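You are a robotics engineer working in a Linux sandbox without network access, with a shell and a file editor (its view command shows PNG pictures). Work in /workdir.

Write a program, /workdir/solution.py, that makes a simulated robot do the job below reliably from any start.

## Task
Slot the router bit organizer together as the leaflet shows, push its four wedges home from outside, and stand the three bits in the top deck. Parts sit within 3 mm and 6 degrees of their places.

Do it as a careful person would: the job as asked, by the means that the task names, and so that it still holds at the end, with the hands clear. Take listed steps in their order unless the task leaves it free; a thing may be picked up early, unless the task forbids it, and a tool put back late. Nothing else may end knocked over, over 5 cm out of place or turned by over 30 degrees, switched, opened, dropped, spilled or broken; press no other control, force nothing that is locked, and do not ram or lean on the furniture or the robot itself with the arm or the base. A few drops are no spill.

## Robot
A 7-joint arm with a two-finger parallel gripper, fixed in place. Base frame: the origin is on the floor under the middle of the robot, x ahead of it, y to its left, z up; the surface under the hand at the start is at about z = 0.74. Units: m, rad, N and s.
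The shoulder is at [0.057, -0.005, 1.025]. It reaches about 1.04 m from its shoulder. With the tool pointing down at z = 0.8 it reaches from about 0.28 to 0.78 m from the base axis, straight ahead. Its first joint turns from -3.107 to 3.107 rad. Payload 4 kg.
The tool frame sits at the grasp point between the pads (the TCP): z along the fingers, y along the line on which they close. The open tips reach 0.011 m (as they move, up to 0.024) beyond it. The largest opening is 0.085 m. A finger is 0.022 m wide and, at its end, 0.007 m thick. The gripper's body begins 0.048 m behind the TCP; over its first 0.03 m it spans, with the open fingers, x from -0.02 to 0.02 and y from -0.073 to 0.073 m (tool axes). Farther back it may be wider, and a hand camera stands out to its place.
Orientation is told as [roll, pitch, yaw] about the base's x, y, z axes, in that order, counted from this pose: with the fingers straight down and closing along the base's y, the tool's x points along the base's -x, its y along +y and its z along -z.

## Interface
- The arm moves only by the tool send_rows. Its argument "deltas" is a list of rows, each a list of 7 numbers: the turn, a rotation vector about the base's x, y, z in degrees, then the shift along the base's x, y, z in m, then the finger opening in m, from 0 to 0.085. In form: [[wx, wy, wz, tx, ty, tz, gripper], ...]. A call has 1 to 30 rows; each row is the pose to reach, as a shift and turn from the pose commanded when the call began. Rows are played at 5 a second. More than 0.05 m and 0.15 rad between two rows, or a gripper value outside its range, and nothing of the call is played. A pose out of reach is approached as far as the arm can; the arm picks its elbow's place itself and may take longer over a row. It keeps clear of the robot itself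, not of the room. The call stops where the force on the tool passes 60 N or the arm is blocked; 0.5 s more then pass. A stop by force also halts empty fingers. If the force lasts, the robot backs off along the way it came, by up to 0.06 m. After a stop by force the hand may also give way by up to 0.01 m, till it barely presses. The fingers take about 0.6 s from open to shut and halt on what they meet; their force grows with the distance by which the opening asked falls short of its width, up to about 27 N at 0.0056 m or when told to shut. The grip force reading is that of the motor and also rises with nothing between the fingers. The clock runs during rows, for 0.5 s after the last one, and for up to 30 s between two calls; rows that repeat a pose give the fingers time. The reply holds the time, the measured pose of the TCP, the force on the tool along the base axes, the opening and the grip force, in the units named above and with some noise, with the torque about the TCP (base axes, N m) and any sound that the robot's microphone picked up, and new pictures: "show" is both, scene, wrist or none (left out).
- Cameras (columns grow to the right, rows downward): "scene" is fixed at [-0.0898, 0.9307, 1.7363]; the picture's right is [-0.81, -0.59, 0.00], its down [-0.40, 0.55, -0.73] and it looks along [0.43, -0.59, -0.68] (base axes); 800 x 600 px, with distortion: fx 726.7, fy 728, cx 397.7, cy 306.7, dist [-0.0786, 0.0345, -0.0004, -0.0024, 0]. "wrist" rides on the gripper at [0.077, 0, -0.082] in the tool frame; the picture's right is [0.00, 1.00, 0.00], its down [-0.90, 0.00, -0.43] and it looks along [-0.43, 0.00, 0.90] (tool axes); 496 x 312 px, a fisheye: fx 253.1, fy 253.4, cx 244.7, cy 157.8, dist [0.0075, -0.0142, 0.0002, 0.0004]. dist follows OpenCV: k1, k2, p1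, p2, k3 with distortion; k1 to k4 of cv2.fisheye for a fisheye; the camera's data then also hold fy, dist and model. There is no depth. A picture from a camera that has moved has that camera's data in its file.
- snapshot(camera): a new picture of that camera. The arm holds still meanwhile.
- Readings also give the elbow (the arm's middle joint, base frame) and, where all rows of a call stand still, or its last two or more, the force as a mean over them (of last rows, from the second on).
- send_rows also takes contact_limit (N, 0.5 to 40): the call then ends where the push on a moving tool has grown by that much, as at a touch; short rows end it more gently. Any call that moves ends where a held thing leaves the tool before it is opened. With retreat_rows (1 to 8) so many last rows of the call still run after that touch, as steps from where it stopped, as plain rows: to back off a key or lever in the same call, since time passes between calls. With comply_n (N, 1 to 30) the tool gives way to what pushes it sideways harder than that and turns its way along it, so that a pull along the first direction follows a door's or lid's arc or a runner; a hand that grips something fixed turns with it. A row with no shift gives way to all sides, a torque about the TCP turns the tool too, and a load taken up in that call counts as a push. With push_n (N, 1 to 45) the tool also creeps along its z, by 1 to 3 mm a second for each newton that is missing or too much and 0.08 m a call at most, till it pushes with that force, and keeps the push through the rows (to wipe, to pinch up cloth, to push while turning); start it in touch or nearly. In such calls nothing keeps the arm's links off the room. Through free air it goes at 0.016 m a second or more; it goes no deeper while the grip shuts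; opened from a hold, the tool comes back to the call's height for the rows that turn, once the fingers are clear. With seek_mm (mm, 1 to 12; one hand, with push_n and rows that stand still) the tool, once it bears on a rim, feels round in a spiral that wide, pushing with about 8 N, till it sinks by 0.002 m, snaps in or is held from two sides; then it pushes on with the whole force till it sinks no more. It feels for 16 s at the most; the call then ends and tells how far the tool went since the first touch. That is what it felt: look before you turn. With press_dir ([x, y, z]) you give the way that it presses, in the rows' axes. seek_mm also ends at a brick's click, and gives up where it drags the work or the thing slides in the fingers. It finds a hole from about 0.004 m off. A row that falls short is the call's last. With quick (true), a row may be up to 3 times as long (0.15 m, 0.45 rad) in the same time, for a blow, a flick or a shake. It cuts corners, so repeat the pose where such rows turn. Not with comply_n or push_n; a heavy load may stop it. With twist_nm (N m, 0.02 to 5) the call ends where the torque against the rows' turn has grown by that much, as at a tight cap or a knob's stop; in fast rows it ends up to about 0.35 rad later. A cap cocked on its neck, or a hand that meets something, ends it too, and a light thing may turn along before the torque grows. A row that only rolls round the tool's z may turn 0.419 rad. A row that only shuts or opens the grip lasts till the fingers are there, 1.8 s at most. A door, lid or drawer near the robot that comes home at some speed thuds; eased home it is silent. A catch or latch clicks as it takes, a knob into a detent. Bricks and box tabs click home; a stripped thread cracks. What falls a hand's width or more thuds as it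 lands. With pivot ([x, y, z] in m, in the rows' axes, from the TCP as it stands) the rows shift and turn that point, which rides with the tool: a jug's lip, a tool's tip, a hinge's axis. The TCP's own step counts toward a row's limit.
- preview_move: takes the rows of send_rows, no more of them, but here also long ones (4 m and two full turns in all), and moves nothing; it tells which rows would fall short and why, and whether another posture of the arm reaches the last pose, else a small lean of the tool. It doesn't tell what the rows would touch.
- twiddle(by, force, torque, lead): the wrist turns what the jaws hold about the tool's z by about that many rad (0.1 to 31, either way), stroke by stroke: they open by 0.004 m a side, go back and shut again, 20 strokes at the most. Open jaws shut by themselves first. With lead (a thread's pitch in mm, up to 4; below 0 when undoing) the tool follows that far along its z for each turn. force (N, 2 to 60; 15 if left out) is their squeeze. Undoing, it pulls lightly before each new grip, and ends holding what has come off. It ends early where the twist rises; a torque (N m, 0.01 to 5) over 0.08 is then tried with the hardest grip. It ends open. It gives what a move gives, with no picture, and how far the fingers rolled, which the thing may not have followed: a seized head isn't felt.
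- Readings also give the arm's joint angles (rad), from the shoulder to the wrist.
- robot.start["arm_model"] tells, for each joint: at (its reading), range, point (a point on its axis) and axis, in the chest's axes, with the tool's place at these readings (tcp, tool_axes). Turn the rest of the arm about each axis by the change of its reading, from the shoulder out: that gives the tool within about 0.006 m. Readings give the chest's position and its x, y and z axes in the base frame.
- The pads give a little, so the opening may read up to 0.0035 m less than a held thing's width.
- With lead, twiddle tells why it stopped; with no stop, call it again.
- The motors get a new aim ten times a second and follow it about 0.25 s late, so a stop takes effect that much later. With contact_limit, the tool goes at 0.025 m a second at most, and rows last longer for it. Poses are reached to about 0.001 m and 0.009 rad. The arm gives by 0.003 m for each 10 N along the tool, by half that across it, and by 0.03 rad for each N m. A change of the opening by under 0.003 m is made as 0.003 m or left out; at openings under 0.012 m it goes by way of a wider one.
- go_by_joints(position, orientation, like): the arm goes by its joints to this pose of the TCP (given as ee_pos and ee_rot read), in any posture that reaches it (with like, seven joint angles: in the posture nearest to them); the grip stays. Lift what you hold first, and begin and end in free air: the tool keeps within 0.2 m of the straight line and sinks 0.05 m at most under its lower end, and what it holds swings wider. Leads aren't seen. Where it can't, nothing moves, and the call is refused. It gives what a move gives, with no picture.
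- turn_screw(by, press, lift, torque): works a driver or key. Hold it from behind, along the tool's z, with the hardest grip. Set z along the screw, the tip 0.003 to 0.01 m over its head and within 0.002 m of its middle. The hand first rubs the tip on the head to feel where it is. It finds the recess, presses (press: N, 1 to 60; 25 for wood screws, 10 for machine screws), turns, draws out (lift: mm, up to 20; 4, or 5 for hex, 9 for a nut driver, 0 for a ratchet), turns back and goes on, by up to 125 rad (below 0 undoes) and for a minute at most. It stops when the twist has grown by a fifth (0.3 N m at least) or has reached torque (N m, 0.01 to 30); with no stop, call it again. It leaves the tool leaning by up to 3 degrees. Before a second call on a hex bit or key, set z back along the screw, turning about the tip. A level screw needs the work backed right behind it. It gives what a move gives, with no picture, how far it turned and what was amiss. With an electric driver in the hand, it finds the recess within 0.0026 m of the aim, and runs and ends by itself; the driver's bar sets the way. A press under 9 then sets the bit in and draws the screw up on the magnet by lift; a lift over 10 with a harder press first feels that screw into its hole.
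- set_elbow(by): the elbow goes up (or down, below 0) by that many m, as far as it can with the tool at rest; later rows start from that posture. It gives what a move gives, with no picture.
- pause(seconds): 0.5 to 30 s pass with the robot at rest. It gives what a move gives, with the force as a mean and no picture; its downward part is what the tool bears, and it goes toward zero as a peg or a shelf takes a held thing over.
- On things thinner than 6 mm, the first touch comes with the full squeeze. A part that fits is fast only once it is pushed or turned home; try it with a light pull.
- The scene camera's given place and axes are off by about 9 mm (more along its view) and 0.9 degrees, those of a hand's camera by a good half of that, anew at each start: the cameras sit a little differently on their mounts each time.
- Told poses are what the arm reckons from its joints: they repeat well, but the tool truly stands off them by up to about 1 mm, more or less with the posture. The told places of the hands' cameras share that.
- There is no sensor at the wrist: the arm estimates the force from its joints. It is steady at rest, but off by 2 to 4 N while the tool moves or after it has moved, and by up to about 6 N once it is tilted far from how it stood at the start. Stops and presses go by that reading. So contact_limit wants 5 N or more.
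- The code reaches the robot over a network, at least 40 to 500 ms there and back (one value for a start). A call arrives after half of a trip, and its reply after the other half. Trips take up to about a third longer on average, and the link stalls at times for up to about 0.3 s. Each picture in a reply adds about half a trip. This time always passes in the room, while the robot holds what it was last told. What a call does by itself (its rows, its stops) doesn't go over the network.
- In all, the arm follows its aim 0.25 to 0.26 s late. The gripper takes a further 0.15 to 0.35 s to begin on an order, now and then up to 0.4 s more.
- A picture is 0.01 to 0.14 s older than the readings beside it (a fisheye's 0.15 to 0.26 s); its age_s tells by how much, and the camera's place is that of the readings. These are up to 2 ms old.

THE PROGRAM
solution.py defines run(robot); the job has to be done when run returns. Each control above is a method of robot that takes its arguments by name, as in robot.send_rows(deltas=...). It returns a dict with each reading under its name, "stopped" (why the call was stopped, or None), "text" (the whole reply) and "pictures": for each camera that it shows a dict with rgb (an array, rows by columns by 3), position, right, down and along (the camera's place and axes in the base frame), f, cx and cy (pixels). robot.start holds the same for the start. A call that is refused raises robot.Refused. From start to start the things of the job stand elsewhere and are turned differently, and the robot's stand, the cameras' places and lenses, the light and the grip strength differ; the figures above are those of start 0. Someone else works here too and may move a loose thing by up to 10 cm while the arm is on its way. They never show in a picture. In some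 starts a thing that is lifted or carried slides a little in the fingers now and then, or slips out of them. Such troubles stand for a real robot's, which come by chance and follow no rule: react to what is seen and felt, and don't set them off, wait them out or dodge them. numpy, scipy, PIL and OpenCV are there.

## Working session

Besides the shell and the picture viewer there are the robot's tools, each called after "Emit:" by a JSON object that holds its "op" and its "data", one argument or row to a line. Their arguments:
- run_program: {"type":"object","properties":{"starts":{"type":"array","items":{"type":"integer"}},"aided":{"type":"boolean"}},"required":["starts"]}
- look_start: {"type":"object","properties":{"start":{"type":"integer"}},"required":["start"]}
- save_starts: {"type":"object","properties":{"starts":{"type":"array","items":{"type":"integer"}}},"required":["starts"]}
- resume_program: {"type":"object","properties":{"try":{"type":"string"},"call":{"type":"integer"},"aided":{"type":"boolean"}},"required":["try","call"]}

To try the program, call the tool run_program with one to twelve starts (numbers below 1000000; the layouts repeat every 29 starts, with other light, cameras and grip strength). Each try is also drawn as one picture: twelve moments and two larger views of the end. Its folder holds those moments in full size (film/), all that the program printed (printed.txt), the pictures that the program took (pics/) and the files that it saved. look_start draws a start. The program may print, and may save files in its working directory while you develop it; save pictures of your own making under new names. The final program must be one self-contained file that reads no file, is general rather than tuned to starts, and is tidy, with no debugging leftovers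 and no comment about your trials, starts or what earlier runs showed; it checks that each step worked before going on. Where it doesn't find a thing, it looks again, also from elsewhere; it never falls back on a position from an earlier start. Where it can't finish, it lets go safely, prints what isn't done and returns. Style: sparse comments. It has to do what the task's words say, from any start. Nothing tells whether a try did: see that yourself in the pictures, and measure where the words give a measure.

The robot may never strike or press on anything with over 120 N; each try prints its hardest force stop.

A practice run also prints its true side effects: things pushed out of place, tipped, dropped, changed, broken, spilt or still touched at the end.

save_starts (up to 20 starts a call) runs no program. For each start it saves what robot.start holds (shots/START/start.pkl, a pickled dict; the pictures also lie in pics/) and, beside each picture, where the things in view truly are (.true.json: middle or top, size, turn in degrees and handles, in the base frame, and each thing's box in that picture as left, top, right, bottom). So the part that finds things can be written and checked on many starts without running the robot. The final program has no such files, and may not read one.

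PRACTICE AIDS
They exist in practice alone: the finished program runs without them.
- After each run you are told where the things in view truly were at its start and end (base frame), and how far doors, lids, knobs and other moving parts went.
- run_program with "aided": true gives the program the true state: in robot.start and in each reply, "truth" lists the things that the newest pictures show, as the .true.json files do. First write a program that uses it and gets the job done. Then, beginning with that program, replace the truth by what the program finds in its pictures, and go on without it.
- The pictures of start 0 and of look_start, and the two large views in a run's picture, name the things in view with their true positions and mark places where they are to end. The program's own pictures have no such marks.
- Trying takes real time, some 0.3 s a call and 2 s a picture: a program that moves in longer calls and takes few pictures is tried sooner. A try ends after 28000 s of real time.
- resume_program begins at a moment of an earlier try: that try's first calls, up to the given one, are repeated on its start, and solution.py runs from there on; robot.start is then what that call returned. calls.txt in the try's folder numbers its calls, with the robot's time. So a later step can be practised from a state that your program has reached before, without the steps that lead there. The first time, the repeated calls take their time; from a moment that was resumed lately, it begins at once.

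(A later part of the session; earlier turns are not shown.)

```bash
cd /workdir && cat src/j_job.py
```

```text
# ---------------------------------------------------------------- the job

class Failed(Exception):
    """The job can't go on."""


class Slipped(Exception):
    """The part is no longer between the fingers."""


SURE = 0.42
# What setting a part down and taking it again adds to a plan's cost.
REGRIP = 2.0
# From a wedge's end to the inner face of its post, once it is home.
PINCHED = 0.030
# Prior spreads of fits: three shifts, then three turns.
SIZES = np.repeat([MM, DEG], 3)
IN_HAND = SIZES * [0.8, 0.4, 1.5, 0.25, 0.4, 0.25]
GRIPPED = SIZES * [0.4, 0.4, 0.5, 0.25, 0.4, 0.25]
SLIDING = SIZES * [0.4, 0.4, 1.5, 0.25, 0.4, 0.25]
PIVOTING = SIZES * [0.5, 0.4, 0.5, 0.25, 1.0, 0.25]
AT_REST = SIZES * [0.8, 0.8, 0.5, 0.25, 0.25, 0.3]
PUSHED = SIZES * [3.2, 3.2, 0.5, 0.25, 0.25, 1.5]
PLAY = SIZES * [0.4, 0.4, 0.2, 0.1, 0.15, 0.3]
ASIDE = [(side * y, back) for y, back in ((0.055, 0.11), (0.04, 0.08), (0.03, BACK)) for side in (1, -1)]
# The moves that flat pads leave to a part between them.
IN_PLANE = np.array([1, 0, 1, 0, 1, 0])


def on_mat(T):
    return flat(*T[:2, 3], TABLE + 13.7 * MM, heading(T))


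def downward(hand):
    """The turn about the closing axis from the fingers' direction to straight down."""
    return np.arctan2(-hand[2, 0], -hand[2, 2])


class Job:
    def __init__(self, robot):
        self.robot, self.arm = robot, Arm(robot)
        self.mount = np.zeros(6)
        self.colour = np.array([130.0, 155.0, 130.0])
        self.steps = leaflet_steps()
        self.slots = [slot for step in self.steps for slot in step]
        self.floor = self.fallen = None
        self.held = self.seat = self.seeming = self.lean = None
        self.loose, self.scenery, self.letdowns = [], [], []
        self.plan = Plan((-0.5, -1.0), (1.05, 1.0), 0.004)
        self.area = self.bare = None

    @property
    def built(self):
        return [self.floor] + [slot.body for slot in self.slots if slot.body] if self.floor else []

    @property
    def bodies(self):
        return self.built + self.loose + self.scenery

    def besides(self, *bodies):
        return [other for other in self.bodies if other not in bodies]

    def note(self, *a, **k):
        pass

    # ------------------------------------------------------------ looking

    def look(self):
        view = View(self.robot.snapshot(camera='wrist')['pictures']['wrist'], self.mount)
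        view.hand = self.arm.pose
        view.covers = [hand_body(view.hand, self.arm.opening, self.held is not None)]
        colour = bench_colour(view)
        self.colour = self.colour if colour is None else colour
        view.tints = tints(view, self.colour)
        return view

    def travel(self, T, opening=None):
        """Go to a pose in free air, round whatever is known to be in the way."""
        arm = self.arm
        opening = arm.grip if opening is None else opening
        for attempt in range(4):
            load = (self.held.at(self.seat), self.plan.inland(self.area)) if self.held else ()
            poses = plan_route(Room(self.bodies), arm.aim, arm.joints[6], T, max(opening, arm.opening), *load) + [T] * 2
            grips = np.where(np.arange(len(poses)) < min(3, len(poses) - 2), arm.grip, opening)
            arrived = arm.follow(poses, grips)
            self.check_hold()
            if arrived and abs(arm.joints[2]) < 0.6:
                return True
            if arm.stopped:
                arm.nudge(0.04 * EZ)
            elif not arrived:
                high = polar(arm.aim, arm.joints[6])
                arm.glide(unpolar(reachable(np.r_[high[:2], max(high[2], 0.98), high[3:]])))
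                arm.jump(unpolar(reachable(np.r_[polar(T, 0)[:2], max(T[2, 3], 0.98), polar(T, 0)[3:]])))
            else:
                arm.jump(T)
                arrived = arm.glide(T)
                self.check_hold()
                return arrived
        return False

    def vantage(self, point, distance, spin, lean):
        """A hand pose from which the camera has the point before it, clear of the fingers."""
        azimuth = np.arctan2(point[1], point[0] - SHOULDER[0])
        T = hand_pose((0, 0, 0), azimuth + spin - np.pi, lean)
        sight = rotation(-EY * 19 * DEG) @ EZ
        T[:3, 3] = point - T[:3, :3] @ (distance * sight + LENS)
        return unpolar(reachable(polar(T, spin)))

    def views_of(self, point, distance, count=3):
        """Pictures of a point from different sides."""
        views, side = [], self.side
        for spin, lean in [(side, -15 * DEG), (0, 10 * DEG), (-side, -15 * DEG)][:count]:
            for more in (0, 0.04, 0.08, 0.14):
                T = self.vantage(point, distance + more, spin, lean)
                if posture(T)[1] > 0.05 and Room(self.bodies).hand_gap([T], OPEN, 0.03) > 0.025:
                    if self.travel(T, None if self.held else OPEN):
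                        views.append(self.look())
                    break
        return views

    @property
    def side(self):
        return QUARTER if self.arm.joints[6] > 0 else -QUARTER

    def scan(self, radius=0.48, height=1.04):
        """Pictures all along the bench."""
        scene = View(self.robot.start['pictures']['scene'], np.zeros(6))
        colour = bench_colour(scene)
        scene.tints = tints(scene, self.colour if colour is None else colour)
        seen = scene.on_level(np.argwhere(membership(scene, 'bench')[::6, ::6] > 0.5)[:, ::-1] * 6.0, TABLE) - SHOULDER
        seen = seen[np.hypot(seen[:, 0], seen[:, 1]) < 0.85]
        first, last = np.percentile(np.arctan2(seen[:, 1], seen[:, 0]), [1, 99]) if len(seen) > 100 else (-1.2, 1.4)
        azimuths = np.linspace(first + 0.12, last - 0.12, max(6, int((last - first) / 0.36)))
        now = polar(self.arm.pose, 0)[0]
        views, side = [], self.side
        for azimuth in azimuths if abs(now - first) < abs(now - last) else azimuths[::-1]:
            if self.travel(unpolar([azimuth, radius, height, side / 6, 0, side]), OPEN):
                views.append(self.look())
        return views

    def region(self, around, radius):
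        """A plan and the part of it to search: round a point or else the bench, less where finds came to nothing."""
        plan, allowed = self.plan, self.area
        if radius < 0.5:
            plan = Plan(around[:2] - radius - 0.1, around[:2] + radius + 0.1, 0.004)
            allowed = np.linalg.norm(plan.xy - around[:2], axis=-1) < radius
        return plan, allowed & (sum(np.linalg.norm(plan.xy - place[:2], axis=-1) < 0.022 for place in self.letdowns) < 2)

    def seek(self, body, views, count=1, around=None, radius=1.0, grounds=(TABLE + MM,)):
        """Up to count bodies like this one in the views."""
        found = []
        for score, seen in search(body, views, self.besides(body), *self.region(around, radius), 2 * count + 1, grounds):
            if score > SURE and len(found) < count and all(np.linalg.norm(seen.middle - o.middle) > 0.012 for o in found):
                level_spin(seen)
                found.append(seen)
        return found

    def survey(self):
        views = self.scan()
        green = self.plan.mosaic(views, [membership(view, 'bench') for view in views], TABLE) > 0.5
        area = ndimage.binary_erosion(bench_area(green), iterations=3)
        area &= np.linalg.norm(self.plan.xy - SHOULDER[:2], axis=-1) < 0.92
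        self.plan, self.area, self.bare = self.plan.cropped(area, green)
        found = self.seek(part('floor'), views) or self.seek(part('floor'), self.scan(0.56, 1.1))
        if not found:
            raise Failed('the floor plate was not found')
        self.floor = found[0]
        self.scenery = self.seek(part('leaflet'), views)
        views += self.calibrate()
        self.stock(views)

    def calibrate(self):
        """Find the hand camera's true mount from views of the floor plate from three sides."""
        for attempt in range(3):
            views = self.views_of(self.floor.middle, 0.26)
            self.mount[:] = 0
            self.floor.pose = on_mat(self.floor.pose)
            spreads = np.r_[10 * MM, 10 * MM, 0.5 * MM, 0.3 * DEG, 0.3 * DEG, 3 * DEG]
            fit = Fit([self.floor], [spreads], views, mount_spreads=np.r_[4 * MM, 4 * MM, 7 * MM, [0.6 * DEG] * 3],
                      reaches=(10, 8, 5, 3, 2, 1.5))
            if len(views) == 3 and (fit.matched > 0.55 * fit.sighted).all():
                return views
            self.mount[:] = 0
            self.floor = (self.seek(self.floor, views[-1:], 1, self.floor.middle, 0.25)
                          or self.seek(self.floor, self.scan()) or [self.floor])[0]
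        raise Failed('the floor plate could not be measured')

    def stock(self, views):
        """Find the rack, the parts and the other things on the bench."""
        self.scenery = []
        racked = group([part('rack')] + [part('cheek', shift(x, 0, 0.014)) for x in (-0.03, 0.03)])
        for rack in self.seek(racked, views) or self.seek(racked, views + self.scan(0.56, 1.1)):
            T = flat(*rack.pose[:2, 3], TABLE, heading(rack.pose))
            self.scenery.append(part('rack', T))
            self.loose += [part('cheek', T @ shift(x, 0, 0.014)) for x in (-0.03, 0.03)]
        for kind in ('deck', 'rail', 'block', 'leaflet', *BITS, 'wedge'):
            count = sum(slot.kind == kind for slot in self.slots)
            (self.loose if count else self.scenery).extend(self.seek(part(kind), views, max(count, 1)))
        if self.floor.pose[:2, 1] @ self.floor.pose[:2, 3] < 0:
            self.floor.pose = self.floor.pose @ turn(EZ, np.pi)

    def confirm(self, body, views, others=(), recent=1):
        """Refine a loose body in close views, trying other poses too; False if the recent ones don't show it."""
        known, last = self.besides(body), slice(-recent, None)
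        settled = body.cloud[:, 2].min() < TABLE + 5 * MM and np.abs(body.pose[2, :3]).max() > 0.995
        lift, tilt = (0.7 * MM, DEG) if settled else (2 * MM, 3 * DEG)
        fits = [Fit([seen], [resting(seen, lift, tilt)], views, known, reaches=(6, 4, 2.5, 1.5))
                for seen in map(body.at, [body.pose, *others])]
        fit = max(fits, key=lambda each: each.mean(each.clarity) + 0.04 * (each is fits[0]))
        seen, colour = fit.bodies[0], 0.8
        if body.kind in COLOURS and recent == 1:
            colour = overlap(seen, views[last], [evidence(views[-1], body.kind, known)])
        score = fit.mean(fit.clarity, 2, last) * (1 + colour) / 2
        self.note('conf', s=np.r_[score, fit.mean(fit.weakest, 2, last), colour, fits.index(fit)] / 1e3)
        if score < 0.37 or fit.mean(fit.weakest, 2, last) < 0.15:
            return len(views) > recent and self.confirm(body, views[last], recent=recent)
        body.pose = seen.pose
        level_spin(body)
        return True

    def locate(self, body, views, around, radius):
        """The body as it lies in the views, on the bench or on other things, or None."""
        if body.radius > 0.05:
            score, seen = hunt(body, views, self.bodies, around, radius)
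            self.note('hunt', s=score / 1e3)
            if score > (0.52 if len(views) < 5 else SURE):
                return seen
        if body.kind in COLOURS:
            levels = [TABLE + MM] + [TABLE + z * MM for z in (13, 62, 96)]
            for grounds in (levels[:1], levels):
                for seen in self.seek(body, views, 1, around, radius, grounds):
                    return seen
        return self.rummage(body, views, around, radius) if body.radius < 0.05 else None

    def rummage(self, body, views, around, radius):
        """A small part that lies aslant, from a closer look at the likeliest patches of its colour, or None."""
        images = [evidence(view, body.kind, self.bodies, on_top=True) for view in views]
        for centre in patches(views, images, *self.region(around, radius), 2 if len(views) < 5 else 3):
            close = self.views_of(centre, 0.22)
            images = [evidence(view, body.kind, self.bodies, on_top=True) for view in close]
            for point in patches(close, images, *self.region(centre, 0.04), 1) if len(close) > 1 else []:
                score, seen = tumble(body, close, images, self.bodies, point)
                self.note('tumble', s=score / 1e3, at=point)
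                if score > SURE:
                    level_spin(seen)
                    return seen
            self.letdowns.append(centre)
        return None

    def refind(self, body):
        """Look for a body round where it was, then all over the bench; it is loose again if it is found."""
        self.loose = [other for other in self.loose if other is not body]
        around = np.r_[body.middle[:2], TABLE]
        views = self.views_of(around, 0.3)
        self.track(views)
        seen = self.locate(body, views, around, 0.27)
        if not seen and body.kind == 'cheek' and views and self.confirm(body, views, lookalikes(body), recent=len(views)):
            seen = body
        for radius, stand in ((0.4, (0.48, 1.04)), (1.0, (0.6, 1.0))):
            if not seen:
                views = views[:3] + self.scan(*stand)
                seen = self.locate(body, views, around, radius)
        if seen:
            body.pose = seen.pose
            self.loose.append(body)
        return bool(seen)

    def track(self, views, focus=(), shoved=False):
        """Refit the organizer as a whole, then the parts in focus within their play."""
        others = self.loose + self.scenery + ([self.held] if self.held else [])
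        whole = group(self.built)

        def attempt(start, spreads, reaches, doubt):
            fit = Fit([whole.at(start)], [spreads], views, others, reaches=reaches, anchors=[on_mat(start)])
            return fit.mean(fit.weakest, 20) - doubt, fit.bodies[0].pose

        if not views:
            return False
        trials = [attempt(whole.pose, AT_REST, (2.5, 1.5), 0), attempt(whole.pose, PUSHED, (8, 5, 3, 1.5), 0.08)]
        if max(score for score, _ in trials) < (0.6 if shoved else 0.4):
            trials += [attempt(shift(x, y) @ whole.pose, PUSHED, (8, 5, 3, 1.5), 0.12)
                       for x, y in itertools.product(np.linspace(-0.018, 0.018, 5), repeat=2)]
        score, T = best_pair(trials)
        self.note('trk', s=np.array([trials[0][0], score, len(trials)]) / 1e3)
        if score < (0.27 if shoved else 0.38):
            return False
        self.carry_along(T)
        if focus:
            Fit([slot.body for slot in focus], [PLAY] * len(focus), views, others + self.built, reaches=(2.5, 1.5),
                anchors=[self.frame(slot) @ slot.place for slot in focus])
        return True

    def carry_along(self, T):
        """Take the floor plate to be at T, with all that is built on it."""
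        change = T @ inverse(self.floor.pose)
        for body in self.built:
            body.pose = change @ body.pose

    def relocate(self):
        """Find the organizer again after it has been shifted."""
        views = self.views_of(self.floor.middle, 0.3)
< truncated lines 305-459 >
...efore(0.035) @ inverse(self.seat))
        self.watch_hold(self.look())
        if self.arm.glide(goal.before(0.012) @ inverse(self.seat), 0.005, contact_limit=8):
            self.arm.glide(goal.before(-0.0015) @ inverse(self.seat), 0.002, contact_limit=7)
        self.let_go(opening)
        body.pose = shift(z=max(0, TABLE - body.cloud[:, 2].min())) @ body.pose
        level_spin(body)

    # ------------------------------------------------------------ fitting a part

    def goal_now(self, goal):
        return min(slot_goals(goal.slot, self.frame(goal.slot)), key=lambda g: apart(g.pose, goal.pose)[1])

    def sight(self, goal, pushed):
        """Look at the held part and its slot; the goal as it stands now, or None if the part isn't made out."""
        for attempt in range(3):
            view = self.look()
            if not self.watch_hold(view, pushed or attempt > 0):
                self.arm.nudge(-0.012 * goal.way, 0.005)
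            elif self.track([view], goal.slot.parents, pushed):
                return self.goal_now(goal)
            else:
                self.arm.nudge(-goal.way * max(0, goal.travel + 0.012 - self.shortfall(goal)), 0.005)
                self.relocate()
                self.bring(self.goal_now(goal))
        return None

    def bring(self, goal):
        self.travel(shift(z=0.02) @ goal.before(0.012) @ inverse(self.seat))

    def shortfall(self, goal):
        self.check_hold()
        return (goal.pose[:3, 3] - self.held.pose[:3, 3]) @ goal.way

    def swaying(self, poses, axes, width):
        """The poses with a swing or a spiral added, across the floor plate's axes, that ends in the middle."""
        count, R = len(poses), self.floor.pose[:3, :3]
        phase = np.arange(1, count + 1)[:, None] * np.pi / 3 + [0, QUARTER][:len(axes)]
        size = width * np.minimum(np.linspace(0.5, 1.2, count), np.arange(count)[::-1] / 2)[:, None]
        return [pose(T[:3, 3] + R @ [x, y, 0], rotation(EZ * yaw) @ T[:3, :3])
                for T, (x, y, yaw) in zip(poses, size * np.sin(phase) @ axes)]

    def push(self, goal, start):
        """Push on from the start pose till the part is stopped or a little past its goal.

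        A long part would only turn in the fingers if one end caught, so it sways as it passes each rim.
        """
        short = (goal.pose - start @ self.seat)[:3, 3] @ goal.way
        poses = [start] * 2
        for depth, axes in goal.slot.rims if self.held.kind in ('rail', 'deck') else []:
            if short > depth + 3 * MM:
                steps = np.linspace(1.5, -4, 20)[:, None] * MM + depth
                zone = self.swaying([pose(move) @ start for move in (short - steps) * goal.way], axes, 1.3 * MM)
                poses += between(poses[-1], zone[0], 0.003) + zone[1:]
        if self.held.kind == 'red bit' and short > 20 * MM:
            # Its head only just clears a wedge's tip, so its shank is slid down the far side of the hole.
            poses += between(start, pose(goal.way * (short - 16 * MM)) @ start, 0.003)
            start = pose(self.floor.pose[:3, 0] * MM) @ start
            poses += between(poses[-1], pose(goal.way * (short - 10 * MM)) @ start, 0.003)
        end = pose(goal.way * (short + 3 * MM - goal.slot.left)) @ start
        self.arm.follow(poses + between(poses[-1], end, 0.003) + [end], contact_limit=10)
        self.note('push', short=self.shortfall(goal), off=self.floor.pose[:3, :3].T @ (self.held.pose - goal.pose)[:3, 3],
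                      rot=rotvec(inverse(goal.pose) @ self.held.pose) / DEG / 1e3)
        return self.shortfall(goal)

    def wiggle(self, goal, width):
        """Bear lightly on the rim that has caught the part, and feel from side to side."""
        short = self.shortfall(goal)
        axes = next((axes for depth, axes in goal.slot.rims[::-1] if short < depth + 3 * MM), goal.slot.rims[0][1])
        poses = [pose(depth * MM * goal.way) @ self.arm.aim for depth in np.linspace(-0.5, 2.1, 29)]
        self.arm.follow(self.swaying(poses, axes, width))
        self.check_hold()

    def insert(self, goal):
        """Bring the held part to its slot and push it in; False if it won't go."""
        arm, left, pushed, tried = self.arm, goal.slot.left, False, False
        lift = shift(z=0.7 * MM * (self.held.kind == 'wedge'))
        self.bring(goal)
        for attempt in range(10):
            tried = tried or pushed
            goal = self.sight(goal, tried)
            if not goal:
                return False
            astray, short = goal.miss(self.held)
            self.note('miss', astray=astray, short=short)
            if pushed and astray < 3 * MM + self.held.radius / 25 and short < left + min(8 * MM, 0.4 * (goal.travel - left)):
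                return True
            hover = lift @ goal.before(0.004) @ inverse(self.seat)
            distance, angle = apart(arm.pose, hover)
            pushed = distance < 3 * MM and angle < DEG
            if pushed:
                short, width = self.push(goal, hover), 1.4 * MM
                while short > left + 3 * MM and width < 3 * MM:
                    self.wiggle(goal, width)
                    before, short = short, self.push(goal, arm.aim)
                    width += 0.7 * MM * (before - short < 4 * MM)
            else:
                arm.glide(hover, 0.004, contact_limit=8)
                sag = self.shortfall(Goal(goal.pose))
                if self.held.kind == 'wedge' and self.shortfall(goal) > goal.travel and 2 * MM < sag < 12 * MM:
                    self.note('SAG', sag=sag)
                    self.seat = inverse(arm.pose) @ shift(z=-sag) @ self.held.pose
            self.check_hold()
        return False

    def inspect(self, body, goal, opening):
        """Measure a part that has just been let go in its slot; a wedge is measured as it is pushed home."""
        if goal.slot.left:
            return
        views = [self.look()]
        if self.stand_off(backed(self.arm.aim, -BACK), opening, ASIDE):
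            views.append(self.look())
        self.track(views, goal.slot.parents)
        body.pose = self.goal_now(goal).pose
        if not self.confirm(body, views, recent=len(views)):
            self.refind(body)

    def pinch_home(self, slot, body, short):
        """Push a wedge in from outside, with the other finger behind its post; how far short it then is."""
        arm, width = self.arm, PINCHED + short
        body.pose = self.frame(slot) @ slot.place @ shift(short)
        grips = either_way([(22 - width / 2 / MM, 0, 15)], EX, width / MM, 0, 4)
        grasp = plan_grasp(body, [Goal(body.pose)], self.bodies, grips=grips)
        if not (grasp and self.travel(backed(body.pose @ grasp.seat, BACK), grasp.opening)):
            return short
        self.track([self.look()], slot.parents)
        home = self.frame(slot) @ slot.place
        if self.reach_in(home @ shift(short) @ grasp.seat, grasp.opening):
            gaps = np.repeat(np.linspace(short, 0, int(short / 0.004) + 1), 2)
            arm.follow([home @ shift((short + gap) / 2) @ grasp.seat for gap in gaps], gaps + PINCHED + 3 * MM)
            arm.glide(home @ shift(short / 2) @ grasp.seat)
            arm.fingers(0)
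            short = arm.opening - PINCHED
        self.note('pinch', opening=arm.opening)
        self.back_out(max(arm.opening, PINCHED) + 0.012)
        body.pose = home @ shift(short)
        return short

    def adopt(self, slots):
        """Count a part that is in one of the slots as built, a wedge once it is home; False if there's none."""
        for slot, body in itertools.product(slots, self.loose):
            if body.kind == slot.kind:
                astray, short = min(goal.miss(body) for goal in slot_goals(slot, self.frame(slot)))
                if self.engaged(slot, body) and slot.left:
                    short = self.pinch_home(slot, body, max(short, 0))
                    if short < -2 * MM:
                        self.refind(body)
                elif abs(short) > 3 * MM or astray > (5 if body.kind in BITS else 3) * MM:
                    continue
                self.note('adopt', slot.name, astray=astray, short=short)
                if abs(short) < (2 if slot.left else 3) * MM:
                    self.loose.remove(body)
                    body.pose, slot.body = self.frame(slot) @ slot.place, body
                return True
        return False

    def engaged(self, slot, body):
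        """Whether a body is at least part of the way into a slot, going by its middle alone."""
        offset = apply(self.frame(slot) @ slot.place, (body.low + body.high) / 2) - body.middle
        way = self.floor.pose[:3, :3] @ slot.way
        return np.linalg.norm(np.cross(offset, way)) < 9 * MM and -6 * MM < offset @ way < slot.travel - 2 * MM

    def plan_way(self, body, goals, others, limit, halts):
        """The first grasp of a way to a goal on which the body is set down so many times, or None.

        It is stood upright at the last halt and laid down at the one before; an earlier one only moves it.
        """
        if not halts:
            return plan_grasp(body, goals, others + [body], min(limit, 25))
        best = None
        for rest in ([UPRIGHT], LAYINGS.get(body.kind, ON_SIDES[:1]), [pose((0, 0, 0), body.pose[:3, :3])])[halts - 1]:
            stops = list(self.stops(body, others, rest))
            stops += self.rack_stops(body, others) if halts == 1 and body.kind == 'rail' else []
            for attempt in range(8):
                grasp = plan_grasp(body, stops, others + [body], limit - REGRIP * halts ** 2)
                if not grasp:
                    break
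                there = body.at(grasp.goal.pose)
                onward = self.plan_way(there, goals, others, limit - REGRIP - grasp.cost, halts - 1)
                stops = [stop for stop in stops if apart(stop.pose, there.pose)[1] > 0.1
                         or halts == 1 and stop is not grasp.goal]
                if onward:
                    grasp.cost += REGRIP + onward.cost
                    best, limit = grasp, grasp.cost - halts ** 2
        return best

    def choose(self, slots):
        """The body and grasp that serve one of the slots best; a fallen part comes first, as it may be in the way."""
        goals = {body: [goal for slot in slots if slot.kind == body.kind for goal in slot_goals(slot, self.frame(slot))]
                 for body in self.loose if body.kind in [slot.kind for slot in slots]}
        for bodies in ([body for body in goals if body is self.fallen], goals):
            best, limit = None, 70
            for halts, worth in enumerate((0, 5, 12, 69)):
                for body in bodies:
                    grasp = limit > worth and self.plan_way(body, goals[body], self.besides(body), limit, halts)
                    if grasp:
                        best, limit = (body, grasp), grasp.cost
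            if best:
                return best
        return None, None

    def free_up(self, slots):
        """Look again at a part for which there's no grasp; if it still has none, push it into the open."""
        for body in self.loose:
            if body.kind in [slot.kind for slot in slots] and body.doubts < 6:
                body.doubts += 1
                shove = body.doubts > 1 and plan_shove(body, self.bodies)
                if shove and self.travel(backed(shove[0], BACK), 0):
                    self.note('SHOVE')
                    if self.reach_in(shove[0], 0):
                        self.arm.glide(shove[1], 0.005, contact_limit=8)
                    self.back_out(0)
                return self.refind(body)
        raise Failed(f'the {slots[0].kind} lies where it cannot be gripped')

    def fetch(self, kinds):
        """Look all over for a missing part, at last also where finds came to nothing before."""
        for attempt in range(2):
            if any(self.refind(part(kind, self.floor.pose)) for kind in kinds):
                return
            self.letdowns.clear()
        raise Failed(f'the {kinds[0]} was not found')

    def fill(self, slots):
        """Work towards filling one of the slots."""
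        if self.adopt(slots):
            return
        if not any(body.kind == slot.kind for body in self.loose for slot in slots):
            return self.fetch(sorted({slot.kind for slot in slots}))
        body, grasp = self.choose(slots)
        if not grasp:
            return self.free_up(slots)
        goal, origin = grasp.goal, Goal(body.pose)
        try:
            if not self.take(body, grasp):
                return
            if not goal.slot:
                self.set_down(goal, grasp.release)
            elif self.insert(goal):
                self.let_go(grasp.release)
                self.inspect(body, self.goal_now(goal), grasp.release)
            else:
                self.note('PARK')
                self.arm.nudge(-goal.way * max(0, goal.travel + 0.012 - self.shortfall(goal)), 0.005)
                self.set_down(origin, grasp.opening)
        except Failed:
            self.set_down(origin, grasp.opening)
            raise
        except Slipped:
            self.note('SLIPPED')
            self.held, self.fallen = None, body
            self.arm.fingers(grasp.release)
            self.arm.glide(backed(self.arm.aim, BACK), 0.012)
            if goal.slot and self.engaged(goal.slot, body):
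                self.loose.append(body)
                self.inspect(body, goal, grasp.release)
            else:
                self.refind(body)

    def audit(self):
        """Look the organizer over; the bits count as loose until they are found in their places again."""
        views = self.views_of(self.floor.middle + 0.06 * EZ, 0.24)
        if not self.track(views):
            return self.relocate()
        for slot in self.steps[-1]:
            body, slot.body = slot.body, None
            self.loose.append(body)
            if not self.confirm(body, views, recent=len(views)):
                self.refind(body)

    def build(self):
        for step in self.steps:
            for attempt in itertools.count():
                slots = [slot for slot in step if not slot.body]
                if not slots:
                    break
                if attempt > 16 + 6 * len(step):
                    raise Failed(f'the {slots[0].name} would not go in')
                self.fill(slots)

    def withdraw(self):
        here = polar(self.arm.aim, self.arm.joints[6])
        self.travel(unpolar([here[0], 0.48, 1.05, 0, 0, self.side]), OPEN)


def run(robot):
    job = Job(robot)
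    try:
        job.survey()
        job.build()
        job.audit()
        job.build()
    except (Failed, Slipped) as reason:
        print(f'Stopped: {reason}.')
    job.held = None
    job.withdraw()
    missing = [slot.name for slot in job.slots if not slot.body]
    print('Not done: ' + ', '.join(missing) if missing else 'The organizer is built and the bits stand in it.')
```

```bash
cd /workdir && cat src/a_base.py src/c_camera.py src/d_fit.py src/e_parts.py
```

```text
import itertools

import cv2
import numpy as np
from scipy import ndimage
from scipy.spatial import cKDTree
from scipy.spatial.transform import Rotation

MM = 1e-3
DEG = np.pi / 180
EX, EY, EZ = np.eye(3)
CORNERS = np.array(list(itertools.product((0, 1), repeat=3)))


def best_pair(pairs):
    """The (score, thing) pair with the highest score."""
    return max(pairs, key=lambda pair: pair[0])


# ---------------------------------------------------------------- poses

def rotation(vector):
    return cv2.Rodrigues(np.array(vector, float))[0]


def rotvec(matrix):
    return cv2.Rodrigues(np.ascontiguousarray(matrix[:3, :3]))[0].ravel()


def pose(position=(0, 0, 0), matrix=None):
    T = np.eye(4)
    T[:3, 3] = position
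    if matrix is not None:
        T[:3, :3] = matrix
    return T


def turn(axis, angle):
    return pose(matrix=rotation(np.asarray(axis) * angle))


def shift(x=0.0, y=0.0, z=0.0):
    return pose((x, y, z))


def flat(x, y, z, yaw):
    return pose((x, y, z), rotation(EZ * yaw))


def inverse(T):
    return np.linalg.inv(T)


def apply(T, points):
    return np.asarray(points) @ T[:3, :3].T + T[:3, 3]


def twist(six):
    return pose(six[:3], rotation(six[3:6]))


def untwist(T):
    return np.r_[T[:3, 3], rotvec(T)]


def heading(T):
    return np.arctan2(T[1, 0], T[0, 0])


def wrap(angle):
    return (angle + np.pi) % (2 * np.pi) - np.pi


def unit(v):
    return v / (np.linalg.norm(v, axis=-1, keepdims=True) + 1e-12)


def apart(A, B):
    """Distance and angle between two poses."""
    six = untwist(inverse(A) @ B)
    return np.linalg.norm(six[:3]), np.linalg.norm(six[3:])


# ---------------------------------------------------------------- pictures

class View:
    """One picture with its camera; `mount` is the shared correction of the camera's told pose."""

    def __init__(self, picture, mount):
        self.rgb = np.asarray(picture['rgb'])
        u, _, vt = np.linalg.svd(np.array([picture[k] for k in ('right', 'down', 'along')], float).T)
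        self.told = pose(picture['position'], u @ vt)
        self.focal = np.array([picture['f'], picture.get('fy', picture['f'])], float)
        self.centre = np.array([picture['cx'], picture['cy']], float)
        self.dist = np.r_[picture.get('dist', []), np.zeros(5)][:5]
        self.fisheye = picture.get('model') == 'fisheye'
        self.mount = mount
        self.hand = None
        self.covers = []
        self.tints = self.sights = None
        self.masks = {}
        self.smooth = cv2.GaussianBlur(self.rgb.astype(np.float32), (0, 0), 0.6)

    @property
    def pose(self):
        return self.told @ twist(self.mount)

    def pixels(self, q):
        """Pixels of points given in the camera's frame."""
        k = self.dist
        if self.fisheye:
            r = np.hypot(q[..., 0], q[..., 1]) + 1e-12
            t = np.arctan2(r, q[..., 2])
            t2 = np.minimum(t * t, 2.0)
            m = q[..., :2] * (t * (1 + t2 * (k[0] + t2 * (k[1] + t2 * (k[2] + t2 * k[3])))) / r)[..., None]
        else:
            x, y = np.moveaxis(q[..., :2] / np.maximum(q[..., 2:], 1e-3), -1, 0).clip(-1.5, 1.5)
            r2 = x * x + y * y
            d = 1 + r2 * (k[0] + r2 * (k[1] + r2 * k[4]))
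            m = np.stack([x * d + 2 * k[2] * x * y + k[3] * (r2 + 2 * x * x),
                          y * d + k[2] * (r2 + 2 * y * y) + 2 * k[3] * x * y], -1)
        return m * self.focal + self.centre

    def project(self, points):
        return self.pixels(apply(inverse(self.pose), points))

    def rays(self, uv):
        def lift(m):
            if not self.fisheye:
                return unit(np.concatenate([m, np.ones_like(m[..., :1])], -1))
            t = np.linalg.norm(m, axis=-1, keepdims=True)
            return np.concatenate([unit(m) * np.sin(t), np.cos(t)], -1)

        uv = np.asarray(uv, float)
        m = (uv - self.centre) / self.focal
        for _ in range(5):
            m = m + (uv - self.pixels(lift(m))) / self.focal
        return lift(m) @ self.pose[:3, :3].T

    def on_level(self, uv, z):
        eye, d = self.pose[:3, 3], self.rays(uv)
        return eye + d * ((z - eye[2]) / np.minimum(d[..., 2:], -1e-3))

    def within(self, uv, margin=3):
        size = np.array(self.rgb.shape[1::-1])
        inside = ((uv >= margin) & (uv < size - 1 - margin)).all(-1)
        return inside & (np.linalg.norm((uv - self.centre) / self.focal, axis=-1) < 1.0)

    def sample(self, uv, image=None):
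        image = self.smooth if image is None else image
        grid = uv.reshape(len(uv), -1, 2).astype(np.float32)
        values = cv2.remap(image, grid, None, cv2.INTER_LINEAR, borderMode=cv2.BORDER_REPLICATE)
        return values.reshape(uv.shape[:-1] + image.shape[2:])


# ---------------------------------------------------------------- fitting shapes to edges

class Body:
    def __init__(self, kind, solids, T=None):
        self.kind, self.solids = kind, solids
        self.pose = np.eye(4) if T is None else T
        corners = np.vstack([s.corners for s in solids])
        self.low, self.high = corners.min(0), corners.max(0)
        self.missed, self.doubts = [], 0

    @property
    def middle(self):
        return apply(self.pose, (self.low + self.high) / 2)

    @property
    def radius(self):
        return np.linalg.norm(self.high - self.low) / 2

    @property
    def cloud(self):
        return apply(self.pose, np.vstack([s.cloud for s in self.solids]))

    def at(self, T):
        return Body(self.kind, self.solids, T)

    def hides(self, points, eye):
        sight = unit(points - eye)
        near = np.linalg.norm(np.cross(sight, self.middle - eye), axis=1) < self.radius
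        hit = np.zeros(len(points), bool)
        if near.any():
            back = inverse(self.pose)
            local, eye = apply(back, points[near]), apply(back, eye)
            hit[near] = np.any([s.hides(local, eye) for s in self.solids], 0)
        return hit


def moved(A, B, body):
    """How far the body's farthest corner lies between two of its poses."""
    corners = np.array([body.low, body.high])[CORNERS, [0, 1, 2]]
    if body.kind in BITS:
        corners = corners * EZ
    return np.linalg.norm(apply(A, corners) - apply(B, corners), axis=1).max()


def group(bodies):
    """One rigid body in the frame of the first."""
    back = inverse(bodies[0].pose)
    return Body(bodies[0].kind, [Placed(s, back @ b.pose) for b in bodies for s in b.solids], bodies[0].pose)


def unhidden(view, points, others):
    seen = view.within(view.project(points))
    eye = view.pose[:3, 3]
    for other in [*others, *view.covers]:
        if seen.any():
            seen[seen] = ~other.hides(points[seen], eye)
    return seen


def outline(body, view, others=()):
    """The body's visible edge points (own frame), their pixels and the edges' normals in the picture."""
    eye = apply(inverse(body.pose), view.pose[:3, 3])
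    points, tangents = (np.concatenate(c) for c in zip(*[s.edges(eye) for s in body.solids]))
    seen = unhidden(view, apply(body.pose, points), [body] + [o for o in others if o is not body])
    points, tangents = points[seen], tangents[seen]
    uv = view.project(apply(body.pose, points))
    along = view.project(apply(body.pose, points + tangents * MM)) - uv
    length = np.linalg.norm(along, axis=1)
    keep = length > 0.3 * np.median(length) if len(length) else length > 0
    return points[keep], uv[keep], unit(along[keep])[:, ::-1] * [1, -1]


def room_between(uv, normals):
    """For each edge point, how far off the next parallel edge runs (px)."""
    _, near = cKDTree(uv).query(uv, min(14, len(uv)))
    offset = uv[near] - uv[:, None]
    across = np.abs((offset * normals[:, None]).sum(-1))
    parallel = np.abs((normals[near] * normals[:, None]).sum(-1)) > 0.9
    beside = (np.linalg.norm(offset, axis=-1) ** 2 - across ** 2 < 16) & (across > 0.4)
    return np.where(parallel & beside, across, 20).min(1)


def edge_profiles(view, uv, normals, reach):
    """Strength of the picture's edges along each normal, and their step in brightness."""
    offsets = np.arange(-reach - 1, reach + 1.01, 0.5)
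    line = uv[:, None] + offsets[None, :, None] * normals[:, None]
    side = normals[:, None, ::-1] * [1, -1]
    colour = sum(view.sample(line + side * s) for s in (-1, 0, 1)) / 3
    slope = colour[:, 2:] - colour[:, :-2]
    light = slope.mean(-1)
    strength = np.sqrt(light ** 2 + 3 * ((slope - light[..., None]) ** 2).sum(-1))
    return offsets[1:-1], strength, light


def find_edges(view, uv, normals, reach):
    offsets, strength, light = edge_profiles(view, uv, normals, np.ceil(reach.max() * 2) / 2)
    mid = strength[:, 1:-1]
    off = np.abs(offsets[1:-1]) / reach[:, None]
    peak = (mid >= strength[:, :-2]) & (mid > strength[:, 2:]) & (mid > 2.0) & (off < 1)
    score = np.where(peak, np.sqrt(mid) * np.exp(-off ** 2), 0)
    k, rows = score.argmax(1) + 1, np.arange(len(uv))
    a, b, c = strength[rows, k - 1], strength[rows, k], strength[rows, k + 1]
    offset = offsets[k] + 0.25 * (a - c) / np.minimum(a - 2 * b + c, -1e-6)
    found = score.max(1) > 0
    return np.where(found, offset, 0), np.where(found, b, 0), light[rows, k]


class Fit:
    """Moves bodies, and on request the cameras' mount, until their edges lie on those in the views.

    `spreads` holds each body's prior standard deviations (own frame: shifts, then turns) about its anchor.
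    """
    SHAKE = np.r_[[0.25 * MM] * 3, [0.03 * DEG] * 3, 0.4]

    def __init__(self, bodies, spreads, views, others=(), mount_spreads=None, reaches=(5, 3, 2, 1.5), anchors=None):
        self.bodies, self.views, self.others = bodies, views, [*bodies, *others]
        self.first = anchors or [b.pose for b in bodies]
        self.mount = views[0].mount
        self.first_mount = self.mount.copy()
        self.shaken = np.zeros((len(views), 7))
        self.calibrating = mount_spreads is not None
        self.prior = np.diag(np.r_[np.ravel(spreads), mount_spreads if self.calibrating else np.full(6, 1e-7),
                                   np.tile(self.SHAKE, len(views))] ** -2.0)
        for reach in reaches:
            self._measure(reach)
            for k in range(3):
                self._step(max(0.5, reach / (2.0 + k)))
        self._judge()

    def _camera(self, j):
        return self.views[j].pose @ twist(self.shaken[j])

    def _measure(self, reach):
        self.marks = []
        for (i, body), (j, view) in itertools.product(enumerate(self.bodies), enumerate(self.views)):
            points, uv, normals = outline(body, view, self.others)
            if len(points) < 6:
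                continue
            uv, J, index = self._slopes(i, j, points, normals)
            doubt = np.sqrt(J ** 2 @ (1 / np.diag(self.prior)[index[:-1]]))
            offset, strength, light = find_edges(view, uv, normals, np.minimum(reach, 1 + 2.2 * doubt))
            room = room_between(uv, normals)
            noise = np.sqrt(0.3 ** 2 + (2.5 / (strength + 1e-3)) ** 2 + np.where(room < 4.5, room / 2.5, 0) ** 2)
            # Neighbouring points of one edge share their errors.
            noise = noise * max(1.0, (len(points) / 25) ** 0.35)
            self.marks.append((i, j, points, uv + offset[:, None] * normals, normals, noise, strength,
                               np.tanh(light / 30)))

    def _slopes(self, i, j, points, normals):
        """The points' pixels, how these move along the normals with the unknowns, and which unknowns those are."""
        seat = inverse(self._camera(j)) @ self.bodies[i].pose
        q = apply(seat, points)
        uv = self.views[j].pixels(q)
        slope = np.stack([((self.views[j].pixels(q + e * 1e-5) - uv) * normals).sum(1) / 1e-5 for e in np.eye(3)], 1)
        own = slope @ seat[:3, :3]
        camera = -np.c_[slope, np.cross(q, slope)]
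        n = 6 * len(self.bodies)
        index = np.r_[6 * i:6 * i + 6, n:n + 6, n + 6 + 7 * j:n + 13 + 7 * j]
        return uv, np.c_[own, np.cross(points, own), camera, camera], index

    def _misses(self, mark):
        i, j, points, target, normals, _, _, glare = mark
        uv, J, index = self._slopes(i, j, points, normals)
        return ((uv - target) * normals).sum(1) - glare * self.shaken[j, 6], np.c_[J, -glare], index

    def _step(self, tolerance):
        n = 6 * len(self.bodies)
        state = np.r_[np.ravel([untwist(inverse(T) @ b.pose) for T, b in zip(self.first, self.bodies)]),
                      self.mount - self.first_mount, self.shaken.ravel()]
        H, g = self.prior.copy(), self.prior @ state
        for mark in self.marks:
            miss, J, index = self._misses(mark)
            weight = (1 + (miss / tolerance) ** 2) ** -2 / mark[5] ** 2
            H[np.ix_(index, index)] += J.T @ (J * weight[:, None])
            g[index] += J.T @ (miss * weight)
        scale = np.diag(H) ** -0.5
        change = -scale * np.linalg.solve(H * np.outer(scale, scale), scale * g)
        for i, body in enumerate(self.bodies):
            body.pose = body.pose @ twist(change[6 * i:6 * i + 6])
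        if self.calibrating:
            self.mount += change[n:n + 6]
        self.shaken += change[n + 6:].reshape(-1, 7)

    def _judge(self):
        """Per body and view: the edge points in sight, those on a clear edge, and their share.

        `weakest` is that share in the worst direction; `clarity` is its mean over directions, graded by the misses.
        """
        self.sighted, self.matched, self.weakest, self.clarity = np.zeros((4, len(self.bodies), len(self.views)))
        for mark in self.marks:
            index, normals, strength, miss = mark[:2], mark[4], mark[6], self._misses(mark)[0]
            good = (np.abs(miss) < 1.0) & (strength > 3.5)
            grades = np.exp(-(miss / 0.8) ** 2) * np.minimum(strength / 5, 1)
            shares = [np.linalg.solve(normals.T @ normals + np.eye(2), normals.T * weights @ normals)
                      for weights in (good, grades)]
            self.sighted[index], self.matched[index] = len(good), good.sum()
            self.weakest[index], self.clarity[index] = np.linalg.eigvals(shares[0]).real.min(), shares[1].trace() / 2

    def mean(self, shares, missing=4, views=slice(None)):
        """The first body's shares over the views, as if some more of its points had matched nothing."""
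        return (shares * self.sighted)[0, views].sum() / (self.sighted[0, views].sum() + missing)


# ---------------------------------------------------------------- the kit (mm)

TABLE = 0.74
CHEEK_X, RAIL_Y = 75.0, -52.75
POSTS = [(-28.4, 36.0), (31.0, 70.0)]


def peg(middle, width, foot, end):
    """Outline of a chamfered tenon or post, from its foot round its end and back."""
    side = np.sign(end - foot)
    half = [(width / 2, foot), (width / 2, end - 2 * side), (width / 2 - 2, end)]
    return [(middle + side * y, z) for y, z in half] + [(middle - side * y, z) for y, z in half[::-1]]


def notch(middle, edge, depth):
    side = np.sign(edge - depth)
    return [(middle + side * y, z) for y, z in [(6.5, edge), (6.5, depth), (-6.5, depth), (-6.5, edge)]]


SHANK = Turned([(0, 0), (4, 0), (4, 28), (0, 28)])
SHAPES = {
    'floor': [Prism(rectangle(0, 0, 218, 148, 8),
                    [rectangle(x, y, 13, 25) for x in (-CHEEK_X, CHEEK_X) for y in (-32, 32)], (0, 1, 2), -12, 0)],
    'cheek': [Prism([(-69.5, 0), *peg(-32, 24, 0, -11), *peg(32, 24, 0, -11), (61.5, 0), (61.5, 70),
                     *peg(31, 26, 70, 100), (1.6, 70), (1.6, 36), *peg(-28.4, 26, 36, 66), *notch(RAIL_Y, 36, 18),
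                     (-69.5, 36)], [rectangle(y, z + 16.2, 13, 9.8) for y, z in POSTS], (1, 2, 0), -6, 6)],
    'rail': [Prism([(-100, 0), *notch(-CHEEK_X, 0, 17.5), *notch(CHEEK_X, 0, 17.5), (100, 0), (100, 35), (-100, 35)],
                   [], (0, 2, 1), -6, 6)],
    'deck': [Prism(rectangle(0, 0, 208, 46, 5), [rectangle(x, 0, 13, 27) for x in (-CHEEK_X, CHEEK_X)]
                   + [circle(x, 0, 4.5) for x in (-42, 0, 42)], (0, 1, 2), 0, 12)],
    'wedge': [Prism([(-21.6, 0), (21.6, 0), (21.6, 20), (4.3, 20), (4.3, 8.8), (-8, 8.7), (-21.6, 5.8)],
                    [], (0, 2, 1), -5.8, 5.8, spacing=2)],
    'red bit': [SHANK, Turned([(0, 27.8), (12.5, 27.8), (12.5, 44), (0, 44)])],
    'yellow bit': [SHANK, Turned([(0, 27.5), (9.4, 27.5), (9.4, 40.4), (1, 50), (0, 50)])],
    'blue bit': [SHANK, Turned([(0, 27.5), (7.9, 27.5), (7.9, 44), (7.3, 46.8), (5.6, 49.4), (3, 51), (0, 51.6)])],
    'rack': [Prism(rectangle(0, 0, 110, 181), [rectangle(x, 0, 14, 90) for x in (-30, 30)], (0, 1, 2), 0, 14, spacing=4)],
    'block': [Prism(rectangle(0, 0, 166, 32), [], (0, 1, 2), 0, 30, spacing=4)],
    'leaflet': [Prism([(-96, 2), (54, 2), (54, 264)], [], (1, 2, 0), -210, 210, spacing=8)],
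}


def part(kind, T=None):
    return Body(kind, SHAPES[kind], T)


BITS = ['red bit', 'yellow bit', 'blue bit']
HALF_TURNS = [np.eye(4), turn(EZ, np.pi)]
SYMMETRIES = {'rail': HALF_TURNS, 'deck': HALF_TURNS + [T @ shift(z=12 * MM) @ turn(EX, np.pi) for T in HALF_TURNS],
              **{bit: [turn(EZ, a * DEG) for a in range(0, 360, 15)] for bit in BITS}}


class Slot:
    """A part's place on the floor plate, the way it goes in and the parts it bears on.

    `rims` tells how far short of its place the part can be caught, and how it must then be swayed (x, y, yaw).
    """

    def __init__(self, name, kind, position, rims, parents=(), yaw=0.0, way=-EZ, seat=0.0, left=0.0):
        self.name, self.kind, self.parents = name, kind, parents
        self.place = flat(*np.array(position) * MM, yaw)
        self.rims = [(depth * MM, np.array(axes)) for depth, *axes in rims]
        self.way, self.travel, self.seat = np.array(way, float), self.rims[0][0], seat * MM
        self.left, self.body = left * MM, None


def leaflet_steps():
    """The slots in the leaflet's order; those of one step may go in any order."""
    cheeks = [Slot(f'{side} cheek', 'cheek', (x, 0, 0), [(11, EX)]) for side, x in (('left', -CHEEK_X), ('right', CHEEK_X))]
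    rail = Slot('rail', 'rail', (0, RAIL_Y, 0.5), [(35.5, EX), (18, EY, 11 * EZ)], cheeks)
    levels = list(zip(('lower', 'top'), POSTS))
    decks = [Slot(f'{level} deck', 'deck', (0, y, z), [(30, EX)], cheeks) for level, (y, z) in levels]
    wedges = [[Slot(f'{level} wedge of the {cheek.name}', 'wedge', (side * (CHEEK_X + 2), y, z + 12), [(26, EY)],
                    [cheek], yaw=(side < 0) * np.pi, way=-side * EX, left=15) for cheek, side in zip(cheeks, (-1, 1))]
              for level, (y, z) in levels]
    bits = [Slot(kind, kind, (x, POSTS[1][0], POSTS[1][1] + 12 - 28), [(28, EX, EY), (6, EX)], decks[1:], seat=28)
            for kind, x in zip(BITS, (-42, 0, 42))]
    return [cheeks, [rail], decks[:1], decks[1:], *wedges, bits]
```

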